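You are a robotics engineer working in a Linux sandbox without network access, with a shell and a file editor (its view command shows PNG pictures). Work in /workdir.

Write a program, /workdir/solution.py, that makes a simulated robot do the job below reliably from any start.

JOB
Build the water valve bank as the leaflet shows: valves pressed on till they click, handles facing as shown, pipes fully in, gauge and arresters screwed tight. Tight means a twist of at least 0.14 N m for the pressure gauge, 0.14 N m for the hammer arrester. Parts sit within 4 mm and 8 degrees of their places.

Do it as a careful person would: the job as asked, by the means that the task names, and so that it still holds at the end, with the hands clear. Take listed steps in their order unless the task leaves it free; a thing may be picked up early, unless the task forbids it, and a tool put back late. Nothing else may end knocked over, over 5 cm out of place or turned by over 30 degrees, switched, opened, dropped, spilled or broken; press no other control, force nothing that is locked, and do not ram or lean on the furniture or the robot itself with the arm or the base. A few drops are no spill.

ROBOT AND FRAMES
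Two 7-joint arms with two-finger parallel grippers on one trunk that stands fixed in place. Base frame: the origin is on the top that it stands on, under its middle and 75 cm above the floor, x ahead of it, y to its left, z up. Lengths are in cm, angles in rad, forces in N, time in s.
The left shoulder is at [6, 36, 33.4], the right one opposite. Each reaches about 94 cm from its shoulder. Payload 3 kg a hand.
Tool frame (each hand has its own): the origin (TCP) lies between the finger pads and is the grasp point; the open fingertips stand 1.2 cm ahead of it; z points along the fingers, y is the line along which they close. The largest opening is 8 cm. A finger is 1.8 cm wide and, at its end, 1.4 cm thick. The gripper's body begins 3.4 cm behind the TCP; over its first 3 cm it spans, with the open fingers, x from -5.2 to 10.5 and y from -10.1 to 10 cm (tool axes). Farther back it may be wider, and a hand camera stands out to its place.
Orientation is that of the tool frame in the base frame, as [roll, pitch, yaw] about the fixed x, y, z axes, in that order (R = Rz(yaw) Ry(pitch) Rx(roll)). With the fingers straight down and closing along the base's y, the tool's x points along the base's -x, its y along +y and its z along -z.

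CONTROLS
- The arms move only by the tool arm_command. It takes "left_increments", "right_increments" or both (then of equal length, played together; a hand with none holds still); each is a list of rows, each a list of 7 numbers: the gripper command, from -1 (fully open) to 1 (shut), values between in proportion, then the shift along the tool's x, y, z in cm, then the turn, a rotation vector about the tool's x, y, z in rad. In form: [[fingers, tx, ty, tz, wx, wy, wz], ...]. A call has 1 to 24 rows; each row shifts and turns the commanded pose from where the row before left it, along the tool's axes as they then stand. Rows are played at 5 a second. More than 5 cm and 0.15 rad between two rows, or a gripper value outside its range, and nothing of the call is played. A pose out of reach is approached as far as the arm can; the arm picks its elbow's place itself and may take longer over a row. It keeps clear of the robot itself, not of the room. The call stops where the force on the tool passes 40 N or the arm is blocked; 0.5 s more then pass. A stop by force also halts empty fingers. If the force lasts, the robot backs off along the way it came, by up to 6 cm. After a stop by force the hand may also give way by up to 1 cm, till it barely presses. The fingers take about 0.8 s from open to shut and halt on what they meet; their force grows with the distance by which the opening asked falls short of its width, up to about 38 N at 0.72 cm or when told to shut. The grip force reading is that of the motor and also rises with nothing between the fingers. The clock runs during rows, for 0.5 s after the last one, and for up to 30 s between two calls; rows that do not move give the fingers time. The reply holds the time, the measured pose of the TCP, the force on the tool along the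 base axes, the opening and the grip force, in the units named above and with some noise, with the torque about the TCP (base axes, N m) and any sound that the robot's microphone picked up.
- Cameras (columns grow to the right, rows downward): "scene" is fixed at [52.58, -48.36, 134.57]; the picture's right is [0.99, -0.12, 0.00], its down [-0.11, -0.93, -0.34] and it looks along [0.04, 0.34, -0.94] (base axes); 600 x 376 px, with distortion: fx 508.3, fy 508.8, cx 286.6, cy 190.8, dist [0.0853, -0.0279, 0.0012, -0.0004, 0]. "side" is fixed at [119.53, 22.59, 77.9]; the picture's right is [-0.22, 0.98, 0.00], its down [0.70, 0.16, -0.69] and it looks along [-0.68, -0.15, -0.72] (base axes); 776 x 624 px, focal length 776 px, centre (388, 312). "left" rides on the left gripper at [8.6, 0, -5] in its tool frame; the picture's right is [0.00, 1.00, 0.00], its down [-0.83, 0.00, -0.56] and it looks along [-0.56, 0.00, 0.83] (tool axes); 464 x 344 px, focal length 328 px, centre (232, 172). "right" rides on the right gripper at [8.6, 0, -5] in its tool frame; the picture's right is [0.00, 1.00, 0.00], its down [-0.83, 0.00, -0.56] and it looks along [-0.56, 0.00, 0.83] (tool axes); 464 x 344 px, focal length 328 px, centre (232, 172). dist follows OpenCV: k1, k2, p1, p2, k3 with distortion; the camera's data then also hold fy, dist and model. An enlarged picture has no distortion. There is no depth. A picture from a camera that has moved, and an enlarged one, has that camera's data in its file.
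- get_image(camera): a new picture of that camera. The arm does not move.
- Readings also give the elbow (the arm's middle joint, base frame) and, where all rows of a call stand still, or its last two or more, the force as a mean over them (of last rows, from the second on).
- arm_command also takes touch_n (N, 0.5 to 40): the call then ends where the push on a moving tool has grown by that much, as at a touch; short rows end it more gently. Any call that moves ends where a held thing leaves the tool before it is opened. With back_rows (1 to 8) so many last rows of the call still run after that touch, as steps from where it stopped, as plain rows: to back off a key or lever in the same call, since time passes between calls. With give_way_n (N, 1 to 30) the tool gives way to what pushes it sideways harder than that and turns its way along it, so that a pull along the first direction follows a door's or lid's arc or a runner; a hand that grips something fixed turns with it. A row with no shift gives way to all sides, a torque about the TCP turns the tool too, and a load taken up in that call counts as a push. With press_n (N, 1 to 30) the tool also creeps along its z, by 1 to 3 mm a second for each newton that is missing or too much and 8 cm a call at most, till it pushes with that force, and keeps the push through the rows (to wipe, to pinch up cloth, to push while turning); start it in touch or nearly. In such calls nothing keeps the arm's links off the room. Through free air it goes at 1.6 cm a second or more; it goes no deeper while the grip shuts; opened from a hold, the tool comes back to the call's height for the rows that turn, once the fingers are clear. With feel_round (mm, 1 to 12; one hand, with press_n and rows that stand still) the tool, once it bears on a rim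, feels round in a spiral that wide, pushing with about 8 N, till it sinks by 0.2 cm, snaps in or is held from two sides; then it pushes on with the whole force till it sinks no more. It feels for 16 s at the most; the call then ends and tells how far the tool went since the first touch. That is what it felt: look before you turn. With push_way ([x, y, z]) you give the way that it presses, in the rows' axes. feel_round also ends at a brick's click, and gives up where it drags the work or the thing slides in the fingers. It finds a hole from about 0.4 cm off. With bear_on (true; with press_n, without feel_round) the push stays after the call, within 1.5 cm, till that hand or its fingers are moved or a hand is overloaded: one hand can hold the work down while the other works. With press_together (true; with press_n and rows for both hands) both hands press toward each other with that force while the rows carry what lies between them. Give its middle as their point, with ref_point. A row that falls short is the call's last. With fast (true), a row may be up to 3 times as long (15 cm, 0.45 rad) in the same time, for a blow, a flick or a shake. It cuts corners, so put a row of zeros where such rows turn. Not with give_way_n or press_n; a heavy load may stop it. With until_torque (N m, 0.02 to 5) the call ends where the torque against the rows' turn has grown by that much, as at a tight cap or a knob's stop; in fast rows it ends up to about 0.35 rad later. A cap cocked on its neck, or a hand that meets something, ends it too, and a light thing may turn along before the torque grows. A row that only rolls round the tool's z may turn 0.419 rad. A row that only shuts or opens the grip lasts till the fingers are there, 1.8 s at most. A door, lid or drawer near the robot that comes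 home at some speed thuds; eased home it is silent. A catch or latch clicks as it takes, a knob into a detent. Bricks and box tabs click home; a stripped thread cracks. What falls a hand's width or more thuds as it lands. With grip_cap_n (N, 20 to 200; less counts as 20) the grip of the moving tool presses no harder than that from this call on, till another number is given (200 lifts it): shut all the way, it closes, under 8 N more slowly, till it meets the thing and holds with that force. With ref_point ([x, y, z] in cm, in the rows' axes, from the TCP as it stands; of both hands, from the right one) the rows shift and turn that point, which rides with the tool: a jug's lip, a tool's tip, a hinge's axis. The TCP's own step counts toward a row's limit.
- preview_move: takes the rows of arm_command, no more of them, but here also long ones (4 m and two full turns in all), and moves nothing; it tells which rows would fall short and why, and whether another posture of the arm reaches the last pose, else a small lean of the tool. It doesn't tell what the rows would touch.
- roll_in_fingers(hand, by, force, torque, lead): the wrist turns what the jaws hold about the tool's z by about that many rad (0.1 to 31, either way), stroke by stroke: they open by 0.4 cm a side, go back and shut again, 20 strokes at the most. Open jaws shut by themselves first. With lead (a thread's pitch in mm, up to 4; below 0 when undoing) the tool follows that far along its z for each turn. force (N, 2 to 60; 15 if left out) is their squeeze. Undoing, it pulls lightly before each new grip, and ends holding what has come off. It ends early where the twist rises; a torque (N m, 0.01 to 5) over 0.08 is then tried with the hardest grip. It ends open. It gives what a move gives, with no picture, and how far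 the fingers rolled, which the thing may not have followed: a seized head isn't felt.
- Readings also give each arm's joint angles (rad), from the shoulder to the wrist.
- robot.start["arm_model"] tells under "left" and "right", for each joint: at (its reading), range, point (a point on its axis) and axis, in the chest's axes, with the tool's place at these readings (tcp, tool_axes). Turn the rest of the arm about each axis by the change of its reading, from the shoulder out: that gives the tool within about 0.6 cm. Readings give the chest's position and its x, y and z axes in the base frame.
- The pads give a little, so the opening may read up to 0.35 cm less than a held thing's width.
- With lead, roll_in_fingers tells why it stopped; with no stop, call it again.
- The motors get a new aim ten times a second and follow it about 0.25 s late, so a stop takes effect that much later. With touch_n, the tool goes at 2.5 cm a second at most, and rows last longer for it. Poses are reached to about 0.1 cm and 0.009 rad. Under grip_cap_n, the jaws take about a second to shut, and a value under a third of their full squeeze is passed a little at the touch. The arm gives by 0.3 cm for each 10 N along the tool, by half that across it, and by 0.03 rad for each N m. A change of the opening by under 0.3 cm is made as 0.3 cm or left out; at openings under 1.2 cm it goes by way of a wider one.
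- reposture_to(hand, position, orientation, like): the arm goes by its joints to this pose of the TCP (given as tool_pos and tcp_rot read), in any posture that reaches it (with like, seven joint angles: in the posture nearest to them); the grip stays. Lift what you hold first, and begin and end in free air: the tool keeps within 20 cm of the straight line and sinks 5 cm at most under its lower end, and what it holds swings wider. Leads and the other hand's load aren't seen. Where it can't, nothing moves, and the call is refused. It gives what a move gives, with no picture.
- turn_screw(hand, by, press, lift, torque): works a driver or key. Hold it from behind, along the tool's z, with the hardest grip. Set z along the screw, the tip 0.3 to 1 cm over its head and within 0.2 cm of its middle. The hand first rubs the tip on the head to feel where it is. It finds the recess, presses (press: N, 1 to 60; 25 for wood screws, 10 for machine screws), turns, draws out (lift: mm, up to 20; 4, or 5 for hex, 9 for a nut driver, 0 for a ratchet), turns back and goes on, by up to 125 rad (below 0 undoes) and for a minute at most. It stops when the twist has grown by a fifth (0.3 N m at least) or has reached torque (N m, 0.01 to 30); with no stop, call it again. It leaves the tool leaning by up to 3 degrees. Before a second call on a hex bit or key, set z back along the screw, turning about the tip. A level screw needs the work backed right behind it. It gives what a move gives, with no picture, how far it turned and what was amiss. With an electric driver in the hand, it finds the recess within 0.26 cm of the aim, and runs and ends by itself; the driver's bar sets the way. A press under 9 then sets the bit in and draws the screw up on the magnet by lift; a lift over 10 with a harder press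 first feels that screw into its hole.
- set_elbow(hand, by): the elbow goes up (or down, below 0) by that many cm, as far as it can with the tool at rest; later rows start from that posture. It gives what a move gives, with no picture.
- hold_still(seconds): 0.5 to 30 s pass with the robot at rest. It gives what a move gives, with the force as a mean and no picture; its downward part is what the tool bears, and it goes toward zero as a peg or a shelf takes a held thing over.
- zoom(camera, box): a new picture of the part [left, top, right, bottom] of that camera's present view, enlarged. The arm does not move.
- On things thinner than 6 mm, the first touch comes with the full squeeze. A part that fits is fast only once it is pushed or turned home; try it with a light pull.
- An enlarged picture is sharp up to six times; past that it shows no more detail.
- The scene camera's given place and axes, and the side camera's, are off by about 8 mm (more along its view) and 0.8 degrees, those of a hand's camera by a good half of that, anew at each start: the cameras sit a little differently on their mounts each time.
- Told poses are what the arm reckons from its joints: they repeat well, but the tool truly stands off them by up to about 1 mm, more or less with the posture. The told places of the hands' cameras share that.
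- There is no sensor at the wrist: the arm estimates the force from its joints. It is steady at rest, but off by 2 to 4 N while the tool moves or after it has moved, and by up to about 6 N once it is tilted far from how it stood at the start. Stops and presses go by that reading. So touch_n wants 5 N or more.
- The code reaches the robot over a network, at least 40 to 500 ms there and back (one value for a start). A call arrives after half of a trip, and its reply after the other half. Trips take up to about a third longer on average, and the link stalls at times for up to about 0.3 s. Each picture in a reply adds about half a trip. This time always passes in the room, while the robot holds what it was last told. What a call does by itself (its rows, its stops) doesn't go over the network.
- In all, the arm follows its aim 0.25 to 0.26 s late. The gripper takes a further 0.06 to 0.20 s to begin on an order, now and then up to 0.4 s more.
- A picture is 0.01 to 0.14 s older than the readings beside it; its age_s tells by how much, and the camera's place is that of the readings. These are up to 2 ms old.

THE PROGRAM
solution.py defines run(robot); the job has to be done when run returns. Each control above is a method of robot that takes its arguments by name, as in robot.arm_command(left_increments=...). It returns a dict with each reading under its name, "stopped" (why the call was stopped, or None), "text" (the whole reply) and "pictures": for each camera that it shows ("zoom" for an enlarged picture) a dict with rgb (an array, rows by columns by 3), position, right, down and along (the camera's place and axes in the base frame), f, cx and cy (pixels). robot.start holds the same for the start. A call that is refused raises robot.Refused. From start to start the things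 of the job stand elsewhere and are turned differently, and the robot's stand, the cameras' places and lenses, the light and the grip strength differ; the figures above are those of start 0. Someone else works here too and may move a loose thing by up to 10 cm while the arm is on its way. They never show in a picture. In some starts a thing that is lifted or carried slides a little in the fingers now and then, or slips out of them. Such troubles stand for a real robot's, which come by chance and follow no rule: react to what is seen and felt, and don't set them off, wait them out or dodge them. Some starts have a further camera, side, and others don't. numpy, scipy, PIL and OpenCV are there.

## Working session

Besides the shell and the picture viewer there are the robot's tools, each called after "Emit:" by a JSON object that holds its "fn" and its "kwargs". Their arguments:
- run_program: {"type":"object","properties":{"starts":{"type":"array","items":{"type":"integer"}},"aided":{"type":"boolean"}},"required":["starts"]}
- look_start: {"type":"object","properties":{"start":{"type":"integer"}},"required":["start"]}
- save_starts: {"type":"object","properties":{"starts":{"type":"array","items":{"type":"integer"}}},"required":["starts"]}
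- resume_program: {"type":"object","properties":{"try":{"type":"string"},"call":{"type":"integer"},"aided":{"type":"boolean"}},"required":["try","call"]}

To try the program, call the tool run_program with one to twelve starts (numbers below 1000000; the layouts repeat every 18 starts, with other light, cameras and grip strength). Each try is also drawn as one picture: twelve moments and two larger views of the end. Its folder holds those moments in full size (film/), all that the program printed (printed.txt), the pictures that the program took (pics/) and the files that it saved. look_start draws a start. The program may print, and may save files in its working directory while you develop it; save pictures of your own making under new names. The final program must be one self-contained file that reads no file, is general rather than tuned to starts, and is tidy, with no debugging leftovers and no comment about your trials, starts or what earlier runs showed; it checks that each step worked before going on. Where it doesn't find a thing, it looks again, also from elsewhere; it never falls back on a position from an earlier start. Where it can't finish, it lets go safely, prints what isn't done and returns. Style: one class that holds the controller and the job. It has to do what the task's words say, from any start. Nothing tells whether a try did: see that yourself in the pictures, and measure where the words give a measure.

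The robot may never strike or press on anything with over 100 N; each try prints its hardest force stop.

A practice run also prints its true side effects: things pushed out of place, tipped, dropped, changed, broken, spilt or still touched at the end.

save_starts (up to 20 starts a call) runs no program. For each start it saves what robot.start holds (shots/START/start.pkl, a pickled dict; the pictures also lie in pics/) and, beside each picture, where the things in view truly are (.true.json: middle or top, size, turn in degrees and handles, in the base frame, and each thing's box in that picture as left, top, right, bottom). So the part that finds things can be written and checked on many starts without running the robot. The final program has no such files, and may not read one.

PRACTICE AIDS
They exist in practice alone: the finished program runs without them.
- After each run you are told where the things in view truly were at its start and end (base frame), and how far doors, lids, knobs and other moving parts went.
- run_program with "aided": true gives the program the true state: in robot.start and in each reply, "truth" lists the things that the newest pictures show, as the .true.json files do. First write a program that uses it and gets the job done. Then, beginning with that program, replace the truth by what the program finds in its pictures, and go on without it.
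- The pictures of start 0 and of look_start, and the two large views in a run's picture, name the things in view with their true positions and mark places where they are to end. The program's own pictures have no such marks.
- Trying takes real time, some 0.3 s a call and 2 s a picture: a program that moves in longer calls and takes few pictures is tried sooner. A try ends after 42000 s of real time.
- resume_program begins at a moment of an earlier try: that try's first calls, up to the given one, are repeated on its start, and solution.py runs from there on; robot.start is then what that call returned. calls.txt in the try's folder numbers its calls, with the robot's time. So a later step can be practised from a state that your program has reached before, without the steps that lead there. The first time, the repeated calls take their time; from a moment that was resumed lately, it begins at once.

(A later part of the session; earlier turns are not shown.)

Emit:
{"fn": "run_program", "kwargs": {"starts": [287,288,289,290,291,292,293,294,295,296,297,298], "aided": false}}

```text
start 287: the program ran to its end; ended at 2579 s after 1260 calls; force stops 3, the hardest at 42 N; side effects: none; picture: runs/036_start287/film.png
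truly, at the start (base frame, cm): blue pipe middle [73.0, 15.4, 5.9], turned 45.0 degrees; blue pipe middle [80.0, 22.5, 5.9], turned 45.0 degrees; blue pipe middle [72.7, 22.8, 5.9], turned 45.0 degrees; blue pipe middle [76.5, 19.0, 5.9], turned 45.0 degrees; red pipe middle [69.1, 19.3, 5.9], turned 45.0 degrees; red pipe middle [76.2, 26.3, 5.9], turned 45.0 degrees; red pipe middle [81.4, 27.8, 5.9], turned 45.0 degrees; blue valve middle [38.8, -25.1, 1.7], turned 3.0 degrees; blue valve middle [29.3, 0.2, 2.0], turned 45.0 degrees; blue valve middle [18.4, -5.1, 2.0], turned 31.0 degrees; blue valve middle [30.0, -8.1, 2.0], turned -125.0 degrees; red valve middle [23.0, -16.7, 2.2], turned -76.0 degrees; red valve middle [40.0, 15.0, 2.0], turned -60.0 degrees; red valve middle [29.6, 10.8, 1.6], turned 95.0 degrees; pressure gauge middle [87.6, 29.8, 2.4], turned -41.0 degrees; hammer arrester middle [64.5, 23.5, 5.8], turned 45.0 degrees
truly, at the end (base frame, cm): blue pipe middle [53.0, 0.4, 15.2], turned -37.0 degrees; blue pipe middle [56.9, 4.4, 15.2], turned 2.0 degrees; blue pipe middle [45.2, -7.4, 15.2], turned 60.0 degrees; blue pipe middle [49.1, -3.6, 15.2], turned 121.0 degrees; red pipe middle [46.5, 6.8, 15.2], turned -112.0 degrees; red pipe middle [42.6, 2.9, 15.2], turned 3.0 degrees; red pipe middle [38.6, -0.9, 15.2], turned -28.0 degrees; blue valve middle [45.8, -7.9, 9.5], turned 46.0 degrees; blue valve middle [49.6, -4.0, 9.5], turned 45.0 degrees; blue valve middle [53.5, -0.1, 9.5], turned 44.0 degrees; blue valve middle [57.4, 3.8, 9.5], turned 45.0 degrees; red valve middle [47.0, 6.4, 9.5], turned 44.0 degrees; red valve middle [39.2, -1.4, 9.5], turned 45.0 degrees; red valve middle [43.1, 2.5, 9.5], turned 45.0 degrees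; pressure gauge middle [51.9, 12.3, 8.9], turned 164.0 degrees; hammer arrester middle [64.0, 11.6, 11.4], turned 90.0 degrees
gauge on the HOT bar: the gauge is not in the left hand as it should be
blue valve at port 3: the blue valve is not in the right hand as it should be
The valve bank is built.

start 288: the program ran to its end; ended at 1123 s after 388 calls; force stops 0; side effects: none; picture: runs/036_start288/film.png
truly, at the start (base frame, cm): blue pipe middle [73.0, 15.4, 5.9], turned 45.0 degrees; blue pipe middle [80.0, 22.5, 5.9], turned 45.0 degrees; blue pipe middle [72.7, 22.8, 5.9], turned 45.0 degrees; blue pipe middle [76.5, 19.0, 5.9], turned 45.0 degrees; red pipe middle [69.1, 19.3, 5.9], turned 45.0 degrees; red pipe middle [76.2, 26.3, 5.9], turned 45.0 degrees; red pipe middle [81.4, 27.8, 5.9], turned 45.0 degrees; blue valve middle [33.3, -30.2, 1.8], turned -113.0 degrees; blue valve middle [41.6, 15.5, 2.0], turned 54.0 degrees; blue valve middle [26.9, -13.3, 2.0], turned 42.0 degrees; blue valve middle [28.6, -21.4, 2.0], turned 125.0 degrees; red valve middle [21.1, -18.7, 2.0], turned 29.0 degrees; red valve middle [32.1, 4.3, 2.0], turned 132.0 degrees; red valve middle [25.3, -3.1, 2.0], turned 89.0 degrees; pressure gauge middle [71.3, 37.4, 3.3], turned -130.0 degrees; hammer arrester middle [64.5, 23.5, 5.8], turned 45.0 degrees
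truly, at the end (base frame, cm): blue pipe middle [73.0, 15.4, 5.9], turned 45.0 degrees; blue pipe middle [80.0, 22.5, 5.9], turned 45.0 degrees; blue pipe middle [72.7, 22.8, 5.9], turned 45.0 degrees; blue pipe middle [76.5, 19.0, 5.9], turned 45.0 degrees; red pipe middle [69.1, 19.3, 5.9], turned 45.0 degrees; red pipe middle [76.2, 26.3, 5.9], turned 45.0 degrees; red pipe middle [81.4, 27.7, 5.9], turned 45.0 degrees; blue valve middle [33.4, -30.2, 1.8], turned -114.0 degrees; blue valve middle [41.6, 15.5, 2.0], turned 54.0 degrees; blue valve middle [26.9, -13.3, 2.0], turned 42.0 degrees; blue valve middle [28.5, -21.4, 2.0], turned 125.0 degrees; red valve middle [57.1, 31.6, 2.0], turned 137.0 degrees; red valve middle [51.6, 28.2, 3.6], turned 139.0 degrees; red valve middle [38.9, -1.4, 9.5], turned 45.0 degrees; pressure gauge middle [51.5, 12.4, 8.9], turned -144.0 degrees; hammer arrester middle [63.7, 11.7, 11.4], turned 60.0 degrees
line, as far along as the tool got)
red valve at port 2: the left hand did not arrive (stopped in row 4 (left hand): the force on the tool changed by as much as was asked; the commanded pose now lies on the row's line, as far along as the tool got)
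red valve at port 2: the left hand did not arrive (stopped in row 4 (left hand): the force on the tool changed by as much as was asked; the commanded pose now lies on the row's line, as far along as the tool got)
red valve at port 2: the left hand did not arrive (stopped in row 4 (left hand): the force on the tool changed by as much as was asked; the commanded pose now lies on the row's line, as far along as the tool got)
red valve at port 2: the left hand did not arrive (stopped in row 4 (left hand): the force on the tool changed by as much as was asked; the commanded pose now lies on the row's line, as far along as the tool got)
red valve at port 2: the left hand did not arrive (stopped in row 4 (left hand): the force on the tool changed by as much as was asked; the commanded pose now lies on the row's line, as far along as the tool got)
red valve at port 2: the left hand did not arrive (stopped in row 4 (left hand): the force on the tool changed by as much as was asked; the commanded pose now lies on the row's line, as far along as the tool got)
red valve at port 2: the left hand did not arrive (stopped in row 4 (left hand): the force on the tool changed by as much as was asked; the commanded pose now lies on the row's line, as far along as the tool got)
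Stopped: the red valve at port 2 could not be mounted
Clearing the hands: the left hand did not arrive (stopped in row 4 (left hand): the force on the tool changed by as much as was asked; the commanded pose now lies on the row's line, as far along as the tool got)
Clearing the hands: the left hand did not arrive (stopped in row 4 (left hand): the force on the tool changed by as much as was asked; the commanded pose now lies on the row's line, as far along as the tool got)
Clearing the hands: the left hand did not arrive (stopped in row 4 (left hand): the force on the tool changed by as much as was asked; the commanded pose now lies on the row's line, as far along as the tool got)
Not done: red valve at port 2, red valve at port 3, blue valve at port 1, blue valve at port 2, blue valve at port 3, blue valve at port 4, red pipe at port 1, red pipe at port 2, red pipe at port 3, blue pipe at port 1, blue pipe at port 2, blue pipe at port 3, blue pipe at port 4

start 289: the program ran to its end; ended at 1906 s after 910 calls; force stops 0; side effects: none; picture: runs/036_start289/film.png
truly, at the start (base frame, cm): blue pipe middle [73.0, 15.4, 5.9], turned 45.0 degrees; blue pipe middle [80.0, 22.5, 5.9], turned 45.0 degrees; blue pipe middle [72.7, 22.8, 5.9], turned 45.0 degrees; blue pipe middle [76.5, 19.0, 5.9], turned 45.0 degrees; red pipe middle [69.2, 19.2, 5.9], turned 45.0 degrees; red pipe middle [76.2, 26.3, 5.9], turned 45.0 degrees; red pipe middle [81.5, 27.7, 5.9], turned 45.0 degrees; blue valve middle [28.0, -26.1, 2.1], turned 33.0 degrees; blue valve middle [32.6, -6.0, 2.0], turned -39.0 degrees; blue valve middle [16.9, -3.1, 1.8], turned 101.0 degrees; blue valve middle [18.9, -17.2, 2.0], turned 2.0 degrees; red valve middle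 [23.4, -12.5, 2.0], turned -38.0 degrees; red valve middle [47.2, -16.4, 1.4], turned -40.0 degrees; red valve middle [24.9, -2.8, 2.0], turned -63.0 degrees; pressure gauge middle [78.3, 33.4, 3.3], turned -165.0 degrees; hammer arrester middle [64.5, 23.5, 5.8], turned 45.0 degrees
truly, at the end (base frame, cm): blue pipe middle [45.2, -7.5, 15.2], turned -24.0 degrees; blue pipe middle [56.8, 4.2, 15.2], turned 1.0 degrees; blue pipe middle [49.1, -3.6, 15.2], turned 22.0 degrees; blue pipe middle [53.0, 0.3, 15.2], turned -30.0 degrees; red pipe middle [46.4, 6.8, 15.2], turned -112.0 degrees; red pipe middle [38.7, -0.9, 15.2], turned 91.0 degrees; red pipe middle [42.5, 2.9, 15.2], turned 0.0 degrees; blue valve middle [53.4, -0.2, 9.5], turned 46.0 degrees; blue valve middle [49.5, -4.1, 9.5], turned 43.0 degrees; blue valve middle [57.3, 3.7, 9.5], turned 45.0 degrees; blue valve middle [45.7, -8.0, 9.5], turned 45.0 degrees; red valve middle [43.0, 2.4, 9.5], turned 44.0 degrees; red valve middle [39.1, -1.5, 9.5], turned 45.0 degrees; red valve middle [46.9, 6.3, 9.5], turned 44.0 degrees; pressure gauge middle [51.8, 12.3, 8.9], turned -90.0 degrees; hammer arrester middle [64.0, 11.5, 11.4], turned 90.0 degrees
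blue valve at port 2: the blue valve is not in the left hand as it should be
The valve bank is built.

start 290: the program ran to its end; ended at 2936 s after 1262 calls; force stops 1, the hardest at 43 N; side effects: none; picture: runs/036_start290/film.png
truly, at the start (base frame, cm): blue pipe middle [73.0, 15.4, 5.9], turned 45.0 degrees; blue pipe middle [80.0, 22.5, 5.9], turned 45.0 degrees; blue pipe middle [72.7, 22.8, 5.9], turned 45.0 degrees; blue pipe middle [76.5, 19.0, 5.9], turned 45.0 degrees; red pipe middle [69.1, 19.3, 5.9], turned 45.0 degrees; red pipe middle [76.2, 26.3, 5.9], turned 45.0 degrees; red pipe middle [81.4, 27.8, 5.9], turned 45.0 degrees; blue valve middle [17.0, -10.3, 2.0], turned 59.0 degrees; blue valve middle [60.6, -3.4, 1.7], turned 1.0 degrees; blue valve middle [29.6, -21.5, 2.0], turned -143.0 degrees; blue valve middle [23.5, -25.6, 1.7], turned -118.0 degrees; red valve middle [20.4, -19.2, 2.0], turned 94.0 degrees; red valve middle [45.5, -18.5, 1.4], turned -39.0 degrees; red valve middle [23.5, -1.2, 2.0], turned -50.0 degrees; pressure gauge middle [75.2, 33.7, 3.3], turned -164.0 degrees; hammer arrester middle [64.5, 23.5, 5.8], turned 45.0 degrees
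truly, at the end (base frame, cm): blue pipe middle [49.0, -3.6, 15.2], turned 97.0 degrees; blue pipe middle [56.8, 4.1, 15.2], turned -1.0 degrees; blue pipe middle [45.1, -7.6, 15.2], turned 30.0 degrees; blue pipe middle [52.9, 0.3, 15.2], turned -30.0 degrees; red pipe middle [42.5, 2.8, 15.2], turned -112.0 degrees; red pipe middle [46.3, 6.8, 15.2], turned 30.0 degrees; red pipe middle [38.5, -1.2, 15.2], turned -1.0 degrees; blue valve middle [53.4, -0.2, 9.5], turned 45.0 degrees; blue valve middle [49.5, -4.1, 9.5], turned 46.0 degrees; blue valve middle [45.6, -8.1, 9.5], turned 45.0 degrees; blue valve middle [57.2, 3.7, 9.5], turned 44.0 degrees; red valve middle [46.8, 6.2, 9.5], turned 44.0 degrees; red valve middle [39.1, -1.6, 9.5], turned 47.0 degrees; red valve middle [42.9, 2.3, 9.5], turned 45.0 degrees; pressure gauge middle [51.7, 12.2, 8.9], turned 110.0 degrees; hammer arrester middle [63.8, 11.5, 11.4], turned 91.0 degrees
gauge on the HOT bar: the gauge is not in the left hand as it should be
gauge on the HOT bar: the gauge is not in the left hand as it should be
red valve at port 3: the left arm did not get through (stopped (left hand): the held thing left the tool; the commanded pose is now the measured one)
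red valve at port 3: the left hand missed the red valve
The valve bank is built.

start 291: the program ran to its end; ended at 1897 s after 934 calls; force stops 0; side effects: none; picture: runs/036_start291/film.png
truly, at the start (base frame, cm): blue pipe middle [73.0, 15.4, 5.9], turned 45.0 degrees; blue pipe middle [80.0, 22.5, 5.9], turned 45.0 degrees; blue pipe middle [72.7, 22.8, 5.9], turned 45.0 degrees; blue pipe middle [76.5, 19.0, 5.9], turned 45.0 degrees; red pipe middle [69.1, 19.3, 5.9], turned 45.0 degrees; red pipe middle [76.2, 26.3, 5.9], turned 45.0 degrees; red pipe middle [81.4, 27.8, 5.9], turned 45.0 degrees; blue valve middle [38.6, -22.2, 2.0], turned 169.0 degrees; blue valve middle [36.4, 11.8, 2.0], turned 63.0 degrees; blue valve middle [28.3, -21.9, 2.0], turned 105.0 degrees; blue valve middle [18.1, -15.4, 2.0], turned 97.0 degrees; red valve middle [32.7, -11.9, 2.1], turned 44.0 degrees; red valve middle [50.2, -14.0, 1.7], turned -96.0 degrees; red valve middle [23.9, -0.9, 2.0], turned 64.0 degrees; pressure gauge middle [72.0, 39.0, 3.3], turned -143.0 degrees; hammer arrester middle [64.5, 23.5, 5.8], turned 45.0 degrees
truly, at the end (base frame, cm): blue pipe middle [56.6, 4.5, 15.2], turned -67.0 degrees; blue pipe middle [45.0, -7.4, 15.2], turned 30.0 degrees; blue pipe middle [48.8, -3.5, 15.2], turned 1.0 degrees; blue pipe middle [52.7, 0.5, 15.2], turned -29.0 degrees; red pipe middle [46.1, 7.0, 15.2], turned 91.0 degrees; red pipe middle [38.4, -0.9, 15.2], turned 0.0 degrees; red pipe middle [42.3, 3.0, 15.2], turned 1.0 degrees; blue valve middle [49.4, -3.9, 9.5], turned 44.0 degrees; blue valve middle [45.5, -7.8, 9.5], turned 45.0 degrees; blue valve middle [53.2, 0.0, 9.5], turned 46.0 degrees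; blue valve middle [57.1, 4.0, 9.5], turned 45.0 degrees; red valve middle [42.8, 2.6, 9.5], turned 46.0 degrees; red valve middle [39.0, -1.4, 9.5], turned 44.0 degrees; red valve middle [46.7, 6.5, 9.5], turned 45.0 degrees; pressure gauge middle [51.6, 12.5, 8.9], turned -159.0 degrees; hammer arrester middle [63.7, 11.7, 11.4], turned 30.0 degrees
red valve at port 1: the red valve is not in the left hand as it should be
The valve bank is built.

start 292: the program ran to its end; ended at 1793 s after 872 calls; force stops 0; side effects: none; picture: runs/036_start292/film.png
truly, at the start (base frame, cm): blue pipe middle [73.0, 15.4, 5.9], turned 45.0 degrees; blue pipe middle [80.0, 22.5, 5.9], turned 45.0 degrees; blue pipe middle [72.7, 22.8, 5.9], turned 45.0 degrees; blue pipe middle [76.5, 19.0, 5.9], turned 45.0 degrees; red pipe middle [69.1, 19.3, 5.9], turned 45.0 degrees; red pipe middle [76.2, 26.3, 5.9], turned 45.0 degrees; red pipe middle [81.4, 27.8, 5.9], turned 45.0 degrees; blue valve middle [30.1, -28.0, 2.2], turned 48.0 degrees; blue valve middle [34.0, 10.2, 2.0], turned -174.0 degrees; blue valve middle [13.5, -15.4, 1.7], turned -173.0 degrees; blue valve middle [20.9, -10.9, 2.0], turned 16.0 degrees; red valve middle [28.6, -17.5, 2.0], turned -106.0 degrees; red valve middle [27.1, 4.9, 2.0], turned -90.0 degrees; red valve middle [26.8, -7.1, 3.9], turned 39.0 degrees; pressure gauge middle [72.3, 37.6, 3.3], turned -55.0 degrees; hammer arrester middle [64.5, 23.5, 5.8], turned 45.0 degrees
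truly, at the end (base frame, cm): blue pipe middle [56.8, 4.1, 15.2], turned -68.0 degrees; blue pipe middle [45.1, -7.6, 15.2], turned 60.0 degrees; blue pipe middle [52.8, 0.2, 15.2], turned -30.0 degrees; blue pipe middle [49.0, -3.7, 15.2], turned 60.0 degrees; red pipe middle [46.4, 6.7, 15.2], turned -116.0 degrees; red pipe middle [42.5, 2.8, 15.2], turned 30.0 degrees; red pipe middle [38.6, -1.1, 15.2], turned 90.0 degrees; blue valve middle [45.5, -8.1, 9.5], turned 44.0 degrees; blue valve middle [53.4, -0.3, 9.5], turned 43.0 degrees; blue valve middle [57.3, 3.6, 9.5], turned 45.0 degrees; blue valve middle [49.5, -4.2, 9.5], turned 44.0 degrees; red valve middle [46.9, 6.2, 9.5], turned 45.0 degrees; red valve middle [43.0, 2.3, 9.5], turned 43.0 degrees; red valve middle [39.1, -1.5, 9.5], turned 44.0 degrees; pressure gauge middle [51.8, 12.2, 8.9], turned 19.0 degrees; hammer arrester middle [64.0, 11.3, 11.4], turned 90.0 degrees
The valve bank is built.

start 293: the program ran to its end; ended at 1506 s after 767 calls; force stops 1, the hardest at 40 N; side effects: none; picture: runs/036_start293/film.png
truly, at the start (base frame, cm): blue pipe middle [73.0, 15.4, 5.9], turned 45.0 degrees; blue pipe middle [80.0, 22.5, 5.9], turned 45.0 degrees; blue pipe middle [72.7, 22.8, 5.9], turned 45.0 degrees; blue pipe middle [76.5, 19.0, 5.9], turned 45.0 degrees; red pipe middle [69.2, 19.2, 5.9], turned 45.0 degrees; red pipe middle [76.2, 26.3, 5.9], turned 45.0 degrees; red pipe middle [81.5, 27.7, 5.9], turned 45.0 degrees; blue valve middle [17.2, -11.7, 2.0], turned -75.0 degrees; blue valve middle [40.8, 17.9, 2.0], turned 148.0 degrees; blue valve middle [30.4, -28.4, 2.0], turned -113.0 degrees; blue valve middle [21.3, -17.7, 2.0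], turned -72.0 degrees; red valve middle [25.7, -10.9, 2.0], turned -172.0 degrees; red valve middle [43.1, -16.3, 2.0], turned 129.0 degrees; red valve middle [19.9, -1.6, 2.0], turned -139.0 degrees; pressure gauge middle [73.4, 39.6, 3.3], turned -38.0 degrees; hammer arrester middle [64.5, 23.5, 5.8], turned 45.0 degrees
truly, at the end (base frame, cm): blue pipe middle [45.1, -7.2, 15.2], turned 7.0 degrees; blue pipe middle [56.8, 4.4, 15.2], turned -1.0 degrees; blue pipe middle [49.1, -3.3, 15.2], turned 149.0 degrees; blue pipe middle [52.9, 0.6, 15.2], turned -30.0 degrees; red pipe middle [46.5, 7.1, 15.2], turned -85.0 degrees; red pipe middle [38.6, -0.7, 15.2], turned -1.0 degrees; red pipe middle [42.5, 3.2, 15.2], turned 30.0 degrees; blue valve middle [57.3, 3.9, 9.5], turned 46.0 degrees; blue valve middle [53.4, 0.0, 9.5], turned 44.0 degrees; blue valve middle [45.7, -7.7, 9.5], turned 46.0 degrees; blue valve middle [49.6, -3.9, 9.5], turned 45.0 degrees; red valve middle [43.0, 2.6, 9.5], turned 45.0 degrees; red valve middle [39.1, -1.2, 9.5], turned 46.0 degrees; red valve middle [46.9, 6.6, 9.5], turned 48.0 degrees; pressure gauge middle [51.8, 12.5, 8.9], turned 37.0 degrees; hammer arrester middle [64.0, 11.7, 11.4], turned 90.0 degrees
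The valve bank is built.

start 294: the program ran to its end; ended at 1876 s after 789 calls; force stops 1, the hardest at 40 N; side effects: none; picture: runs/036_start294/film.png
truly, at the start (base frame, cm): blue pipe middle [73.0, 15.4, 5.9], turned 45.0 degrees; blue pipe middle [80.0, 22.5, 5.9], turned 45.0 degrees; blue pipe middle [72.7, 22.8, 5.9], turned 45.0 degrees; blue pipe middle [76.5, 19.0, 5.9], turned 45.0 degrees; red pipe middle [69.2, 19.2, 5.9], turned 45.0 degrees; red pipe middle [76.2, 26.3, 5.9], turned 45.0 degrees; red pipe middle [81.5, 27.7, 5.9], turned 45.0 degrees; blue valve middle [31.6, -16.9, 2.0], turned -60.0 degrees; blue valve middle [34.7, -10.2, 3.9], turned 30.0 degrees; blue valve middle [17.3, -17.4, 1.8], turned -144.0 degrees; blue valve middle [26.8, -22.8, 2.0], turned 53.0 degrees; red valve middle [22.4, -9.3, 2.0], turned 40.0 degrees; red valve middle [31.4, 3.4, 2.0], turned 163.0 degrees; red valve middle [27.9, -3.6, 2.0], turned 54.0 degrees; pressure gauge middle [67.9, 36.6, 3.3], turned 174.0 degrees; hammer arrester middle [64.5, 23.5, 5.8], turned 45.0 degrees
truly, at the end (base frame, cm): blue pipe middle [49.2, -3.4, 15.2], turned -56.0 degrees; blue pipe middle [45.3, -7.3, 15.2], turned 59.0 degrees; blue pipe middle [57.2, 4.3, 15.2], turned -1.0 degrees; blue pipe middle [53.2, 0.4, 15.2], turned -30.0 degrees; red pipe middle [42.7, 3.1, 15.2], turned -112.0 degrees; red pipe middle [46.7, 7.0, 15.2], turned 0.0 degrees; red pipe middle [38.8, -0.8, 15.2], turned 90.0 degrees; blue valve middle [53.7, -0.1, 9.5], turned 45.0 degrees; blue valve middle [45.8, -7.8, 9.5], turned 44.0 degrees; blue valve middle [49.7, -3.9, 9.5], turned 45.0 degrees; blue valve middle [57.6, 3.8,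 9.5], turned 44.0 degrees; red valve middle [47.2, 6.5, 9.5], turned 44.0 degrees; red valve middle [39.3, -1.3, 9.5], turned 46.0 degrees; red valve middle [43.2, 2.6, 9.5], turned 44.0 degrees; pressure gauge middle [52.1, 12.4, 8.9], turned -112.0 degrees; hammer arrester middle [64.3, 11.5, 11.4], turned 89.0 degrees
The valve bank is built.

start 295: the program ran to its end; ended at 1506 s after 762 calls; force stops 0; side effects: none; picture: runs/036_start295/film.png
truly, at the start (base frame, cm): blue pipe middle [73.0, 15.4, 5.9], turned 45.0 degrees; blue pipe middle [80.0, 22.5, 5.9], turned 45.0 degrees; blue pipe middle [72.7, 22.8, 5.9], turned 45.0 degrees; blue pipe middle [76.5, 19.0, 5.9], turned 45.0 degrees; red pipe middle [69.1, 19.3, 5.9], turned 45.0 degrees; red pipe middle [76.2, 26.3, 5.9], turned 45.0 degrees; red pipe middle [81.4, 27.8, 5.9], turned 45.0 degrees; blue valve middle [30.0, -28.7, 2.0], turned -124.0 degrees; blue valve middle [28.9, 1.7, 2.0], turned 84.0 degrees; blue valve middle [39.9, -23.3, 1.8], turned -13.0 degrees; blue valve middle [16.7, -15.6, 2.0], turned -53.0 degrees; red valve middle [22.0, -8.2, 2.0], turned -51.0 degrees; red valve middle [43.6, -19.4, 1.8], turned -57.0 degrees; red valve middle [21.7, -1.1, 2.0], turned 135.0 degrees; pressure gauge middle [61.7, 33.9, 3.3], turned -54.0 degrees; hammer arrester middle [64.5, 23.5, 5.8], turned 45.0 degrees
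truly, at the end (base frame, cm): blue pipe middle [56.6, 4.3, 15.2], turned -67.0 degrees; blue pipe middle [52.7, 0.3, 15.2], turned -30.0 degrees; blue pipe middle [48.8, -3.6, 15.2], turned 1.0 degrees; blue pipe middle [45.0, -7.5, 15.2], turned 30.0 degrees; red pipe middle [46.2, 6.8, 15.2], turned -115.0 degrees; red pipe middle [42.3, 2.9, 15.2], turned 0.0 degrees; red pipe middle [38.4, -1.0, 15.2], turned 0.0 degrees; blue valve middle [57.1, 3.8, 9.5], turned 47.0 degrees; blue valve middle [45.5, -8.0, 9.5], turned 44.0 degrees; blue valve middle [49.4, -4.0, 9.5], turned 48.0 degrees; blue valve middle [53.2, -0.1, 9.5], turned 46.0 degrees; red valve middle [46.6, 6.3, 9.5], turned 41.0 degrees; red valve middle [39.0, -1.5, 9.5], turned 46.0 degrees; red valve middle [42.8, 2.4, 9.5], turned 46.0 degrees; pressure gauge middle [51.5, 12.4, 8.9], turned -69.0 degrees; hammer arrester middle [63.7, 11.6, 11.4], turned 90.0 degrees
The valve bank is built.

start 296: the program ran to its end; ended at 2292 s after 1105 calls; force stops 3, the hardest at 57 N; side effects: none; picture: runs/036_start296/film.png
truly, at the start (base frame, cm): blue pipe middle [73.0, 15.4, 5.9], turned 45.0 degrees; blue pipe middle [80.0, 22.5, 5.9], turned 45.0 degrees; blue pipe middle [72.7, 22.8, 5.9], turned 45.0 degrees; blue pipe middle [76.5, 19.0, 5.9], turned 45.0 degrees; red pipe middle [69.2, 19.2, 5.9], turned 45.0 degrees; red pipe middle [76.2, 26.3, 5.9], turned 45.0 degrees; red pipe middle [81.5, 27.7, 5.9], turned 45.0 degrees; blue valve middle [28.2, -26.6, 2.1], turned 51.0 degrees; blue valve middle [33.5, 6.8, 2.0], turned 86.0 degrees; blue valve middle [18.1, -2.8, 2.1], turned 97.0 degrees; blue valve middle [34.5, -15.3, 2.0], turned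 -148.0 degrees; red valve middle [20.8, -18.8, 2.0], turned 172.0 degrees; red valve middle [42.0, -17.2, 2.0], turned 125.0 degrees; red valve middle [26.8, -7.1, 3.9], turned 39.0 degrees; pressure gauge middle [67.3, 40.9, 3.3], turned -67.0 degrees; hammer arrester middle [64.5, 23.5, 5.8], turned 45.0 degrees
truly, at the end (base frame, cm): blue pipe middle [57.0, 4.2, 15.2], turned -63.0 degrees; blue pipe middle [53.1, 0.3, 15.2], turned -30.0 degrees; blue pipe middle [49.3, -3.7, 15.2], turned 113.0 degrees; blue pipe middle [45.2, -7.5, 15.2], turned 51.0 degrees; red pipe middle [46.5, 6.7, 15.2], turned -111.0 degrees; red pipe middle [42.6, 2.8, 15.2], turned 0.0 degrees; red pipe middle [38.7, -1.1, 15.2], turned -30.0 degrees; blue valve middle [57.4, 3.7, 9.5], turned 44.0 degrees; blue valve middle [45.7, -8.0, 9.5], turned 45.0 degrees; blue valve middle [53.5, -0.2, 9.5], turned 45.0 degrees; blue valve middle [49.6, -4.1, 9.5], turned 48.0 degrees; red valve middle [47.0, 6.3, 9.5], turned 46.0 degrees; red valve middle [43.1, 2.4, 9.5], turned 45.0 degrees; red valve middle [39.2, -1.5, 9.5], turned 46.0 degrees; pressure gauge middle [51.9, 12.2, 8.9], turned 51.0 degrees; hammer arrester middle [64.0, 11.4, 11.4], turned 90.0 degrees
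gauge on the HOT bar: the left hand missed the gauge
blue valve at port 4: the left hand missed the blue valve
The valve bank is built.

start 297: the program ran to its end; ended at 1903 s after 897 calls; force stops 0; side effects: none; picture: runs/036_start297/film.png
truly, at the start (base frame, cm): blue pipe middle [73.0, 15.4, 5.9], turned 45.0 degrees; blue pipe middle [80.0, 22.5, 5.9], turned 45.0 degrees; blue pipe middle [72.7, 22.8, 5.9], turned 45.0 degrees; blue pipe middle [76.5, 19.0, 5.9], turned 45.0 degrees; red pipe middle [69.1, 19.3, 5.9], turned 45.0 degrees; red pipe middle [76.2, 26.3, 5.9], turned 45.0 degrees; red pipe middle [81.4, 27.8, 5.9], turned 45.0 degrees; blue valve middle [38.1, -26.8, 1.6], turned -56.0 degrees; blue valve middle [31.3, 2.8, 2.0], turned 149.0 degrees; blue valve middle [29.7, -30.3, 1.9], turned -104.0 degrees; blue valve middle [20.1, -13.2, 2.0], turned 116.0 degrees; red valve middle [27.8, -16.9, 2.0], turned -116.0 degrees; red valve middle [34.8, 8.9, 2.0], turned 58.0 degrees; red valve middle [23.9, -0.6, 2.0], turned 127.0 degrees; pressure gauge middle [79.2, 38.1, 2.4], turned 86.0 degrees; hammer arrester middle [64.5, 23.5, 5.8], turned 45.0 degrees
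truly, at the end (base frame, cm): blue pipe middle [56.7, 4.3, 15.2], turned -64.0 degrees; blue pipe middle [52.8, 0.4, 15.2], turned -29.0 degrees; blue pipe middle [49.0, -3.5, 15.2], turned 61.0 degrees; blue pipe middle [45.1, -7.5, 15.2], turned 31.0 degrees; red pipe middle [46.3, 6.9, 15.2], turned -112.0 degrees; red pipe middle [38.5, -1.0, 15.2], turned 1.0 degrees; red pipe middle [42.4, 3.0, 15.2], turned 1.0 degrees; blue valve middle [53.4, -0.1, 9.5], turned 45.0 degrees; blue valve middle [45.6, -8.0, 9.5], turned 43.0 degrees; blue valve middle [49.5, -4.0, 9.5], turned 48.0 degrees; blue valve middle [57.2, 3.8, 9.5], turned 46.0 degrees; red valve middle [46.8, 6.4, 9.5], turned 46.0 degrees; red valve middle [39.1, -1.5, 9.5], turned 44.0 degrees; red valve middle [42.9, 2.4, 9.5], turned 42.0 degrees; pressure gauge middle [51.7, 12.3, 8.9], turned 72.0 degrees; hammer arrester middle [63.9, 11.6, 11.4], turned 90.0 degrees
red valve at port 1: the left hand missed the blue valve
The valve bank is built.

start 298: the program ran to its end; ended at 2411 s after 1021 calls; force stops 0; side effects: none; picture: runs/036_start298/film.png
truly, at the start (base frame, cm): blue pipe middle [73.0, 15.4, 5.9], turned 45.0 degrees; blue pipe middle [80.0, 22.5, 5.9], turned 45.0 degrees; blue pipe middle [72.7, 22.8, 5.9], turned 45.0 degrees; blue pipe middle [76.5, 19.0, 5.9], turned 45.0 degrees; red pipe middle [69.1, 19.3, 5.9], turned 45.0 degrees; red pipe middle [76.2, 26.3, 5.9], turned 45.0 degrees; red pipe middle [81.4, 27.8, 5.9], turned 45.0 degrees; blue valve middle [24.0, -12.9, 2.0], turned 14.0 degrees; blue valve middle [25.3, 3.0, 2.0], turned 47.0 degrees; blue valve middle [40.0, -23.7, 1.8], turned -23.0 degrees; blue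 valve middle [32.2, -30.9, 1.4], turned -47.0 degrees; red valve middle [15.8, -7.9, 2.0], turned 141.0 degrees; red valve middle [36.8, -10.7, 2.1], turned 147.0 degrees; red valve middle [21.7, -2.1, 2.0], turned 83.0 degrees; pressure gauge middle [66.9, 40.8, 3.3], turned 127.0 degrees; hammer arrester middle [64.5, 23.5, 5.8], turned 45.0 degrees
truly, at the end (base frame, cm): blue pipe middle [56.7, 4.3, 15.2], turned -67.0 degrees; blue pipe middle [52.9, 0.4, 15.2], turned -29.0 degrees; blue pipe middle [45.2, -7.3, 15.2], turned 58.0 degrees; blue pipe middle [49.1, -3.5, 15.2], turned 83.0 degrees; red pipe middle [46.4, 6.9, 15.2], turned -113.0 degrees; red pipe middle [42.5, 3.0, 15.2], turned 0.0 degrees; red pipe middle [38.6, -0.9, 15.2], turned 1.0 degrees; blue valve middle [45.7, -7.9, 9.5], turned 43.0 degrees; blue valve middle [53.4, 0.0, 9.5], turned 47.0 degrees; blue valve middle [49.5, -3.9, 9.5], turned 46.0 degrees; blue valve middle [57.2, 3.9, 9.5], turned 45.0 degrees; red valve middle [46.8, 6.5, 9.5], turned 48.0 degrees; red valve middle [39.1, -1.4, 9.5], turned 45.0 degrees; red valve middle [43.0, 2.5, 9.5], turned 46.0 degrees; pressure gauge middle [51.7, 12.4, 8.9], turned 117.0 degrees; hammer arrester middle [63.9, 11.7, 11.4], turned 60.0 degrees
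blue valve at port 4: the left arm cannot reach there
The valve bank is built.
```

```bash
cd /workdir && cmp solution.py tmp/solution_clean_036.py && echo same; cut -c1-130 runs/036_start288/printed.txt | uniq -c; sed -n '255,345p' runs/036_start288/calls.txt | awk '{printf "%s:%s:%s ", $1,$2,substr($4,1,4)}'; echo; ls runs/036_start288/pics | grep png | tail -32 | tr '\n' ' '
```

```text
same
      1 red valve at port 1: the left arm did not get through (stopped (left hand): the held thing left the tool; the commanded pose is no
      8 red valve at port 2: the left hand did not arrive (stopped in row 4 (left hand): the force on the tool changed by as much as was a
      1 Stopped: the red valve at port 2 could not be mounted
      3 Clearing the hands: the left hand did not arrive (stopped in row 4 (left hand): the force on the tool changed by as much as was as
      1 Not done: red valve at port 2, red valve at port 3, blue valve at port 1, blue valve at port 2, blue valve at port 3, blue valve a
255:778.8:repo 256:781.3:repo 257:805.0:zoom 258:805.3:zoom 259:805.6:zoom 260:805.9:zoom 261:806.2:zoom 262:806.5:zoom 263:809.6:repo 264:809.8:get_ 265:812.1:repo 266:812.3:get_ 267:814.7:repo 268:816.7:repo 269:818.9:repo 270:819.1:get_ 271:822.9:repo 272:826.2:repo 273:826.4:get_ 274:829.9:repo 275:833.1:repo 276:833.3:get_ 277:836.6:repo 278:836.8:get_ 279:839.7:repo 280:842.2:repo 281:867.9:repo 282:870.5:repo 283:871.6:arm_ 284:871.8:get_ 285:873.5:zoom 286:875.2:arm_ 287:875.4:get_ 288:878.7:arm_ 289:880.4:arm_ 290:882.2:arm_ 291:883.4:arm_ 292:884.9:arm_ 293:885.1:get_ 294:892.2:repo 295:894.0:repo 296:894.2:get_ 297:895.9:arm_ 298:901.0:repo 299:902.5:arm_ 300:902.6:get_ 301:903.2:get_ 302:904.7:arm_ 303:906.4:arm_ 304:907.6:arm_ 305:908.9:arm_ 306:910.8:arm_ 307:911.0:get_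 308:913.6:repo 309:916.5:repo 310:920.4:repo 311:920.6:get_ 312:922.4:arm_ 313:926.2:arm_ 314:926.3:get_ 315:928.1:arm_ 316:928.3:get_ 317:929.6:arm_ 318:932.0:arm_ 319:934.3:arm_ 320:936.6:arm_ 321:938.9:arm_ 322:939.1:get_ 323:940.5:arm_ 324:941.9:arm_ 325:942.3:get_ 326:944.1:arm_ 327:952.9:repo 328:955.0:repo 329:958.7:repo 330:961.4:repo 331:962.5:arm_ 332:962.7:get_ 333:964.3:zoom 334:965.8:arm_ 335:966.0:get_ 336:969.5:arm_ 337:971.4:arm_ 338:973.0:arm_ 339:974.3:arm_ 340:976.5:arm_ 341:976.7:get_ 342:993.0:repo 343:994.2:repo 344:998.8:arm_ 345:1000.1:arm_ 
288_left.png 290_left.png 292_left.png 295_zoom.png 297_zoom.png 298_zoom.png 299_zoom.png 300_zoom.png 301_zoom.png 303_right.png 305_right.png 309_left.png 312_left.png 315_left.png 317_left.png 324_left.png 325_zoom.png 327_left.png 333_left.png 336_left.png 340_left.png 341_right.png 347_right.png 352_right.png 355_right.png 357_right.png 363_right.png 366_right.png 374_left.png 375_zoom.png 377_left.png 383_left.png 
```

View /workdir/runs/036_start288/film.png

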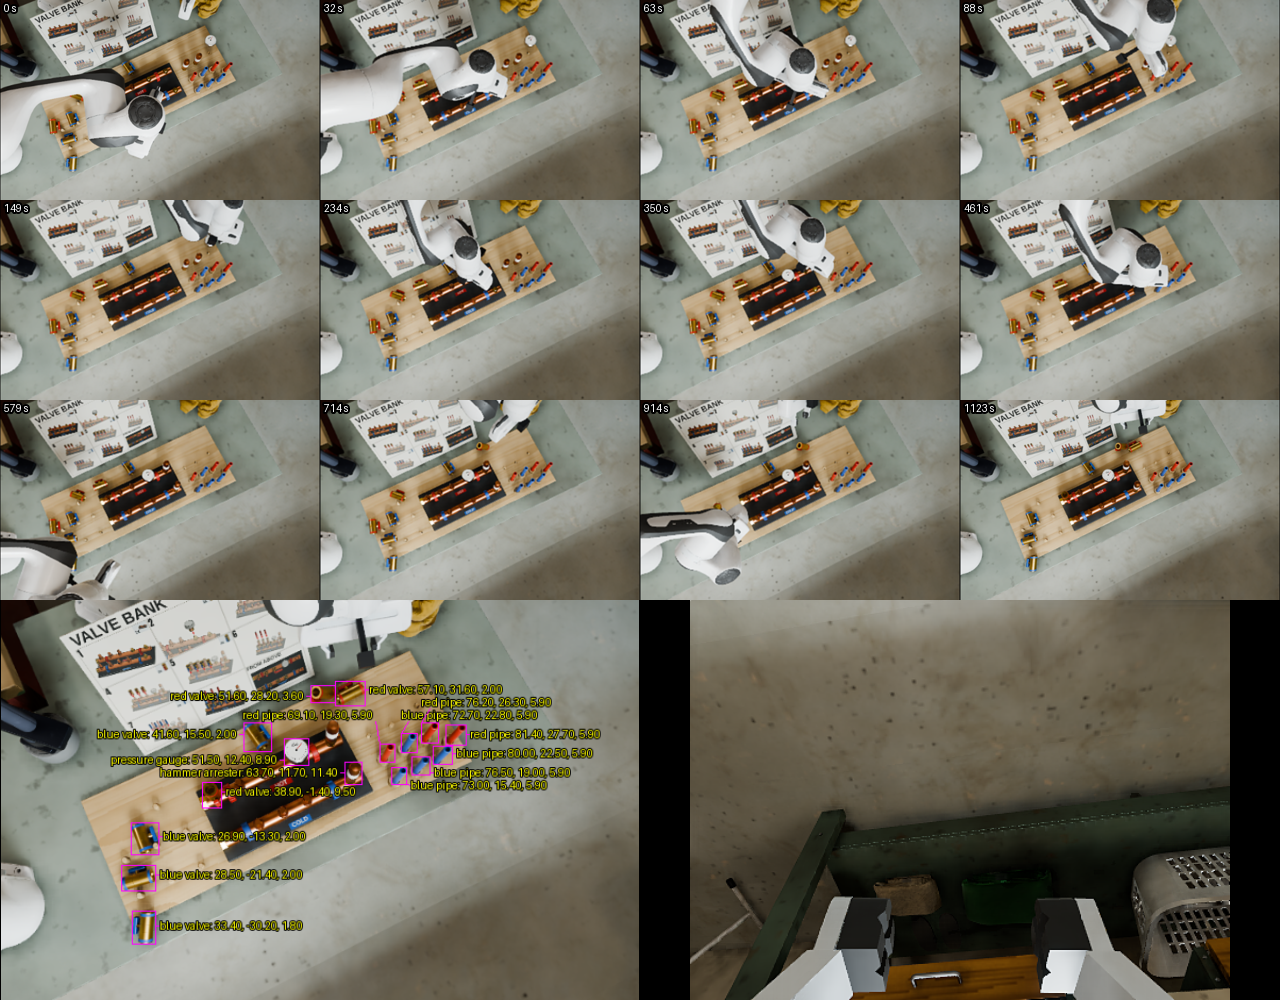

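```bash
cd /workdir && ls && cmp solution.py tmp/solution_clean_036.py && echo same && wc -l src/*.py solution.py && ls runs | tail -20
```

```text
dev
ev.sh
mk.sh
ov.sh
pics
pl.sh
rs.sh
runs
shots
solution.py
src
src_bak_015
src_bak_021
src_bak_024
src_bak_029
src_bak_031
src_bak_033
start0
tmp
tr.sh
same
    17 src/00_head.py
   181 src/10_geometry.py
   179 src/20_models.py
   278 src/30_vision.py
   281 src/35_search.py
   133 src/40_arm.py
   214 src/50_control.py
   253 src/60_looking.py
   247 src/70_handling.py
   238 src/80_joining.py
  2021 solution.py
  4042 total
034_start280
034_start281
034_start282
034_start283
034_start284
034_start285
034_start286
035_start280
036_start287
036_start288
036_start289
036_start290
036_start291
036_start292
036_start293
036_start294
036_start295
036_start296
036_start297
036_start298
```

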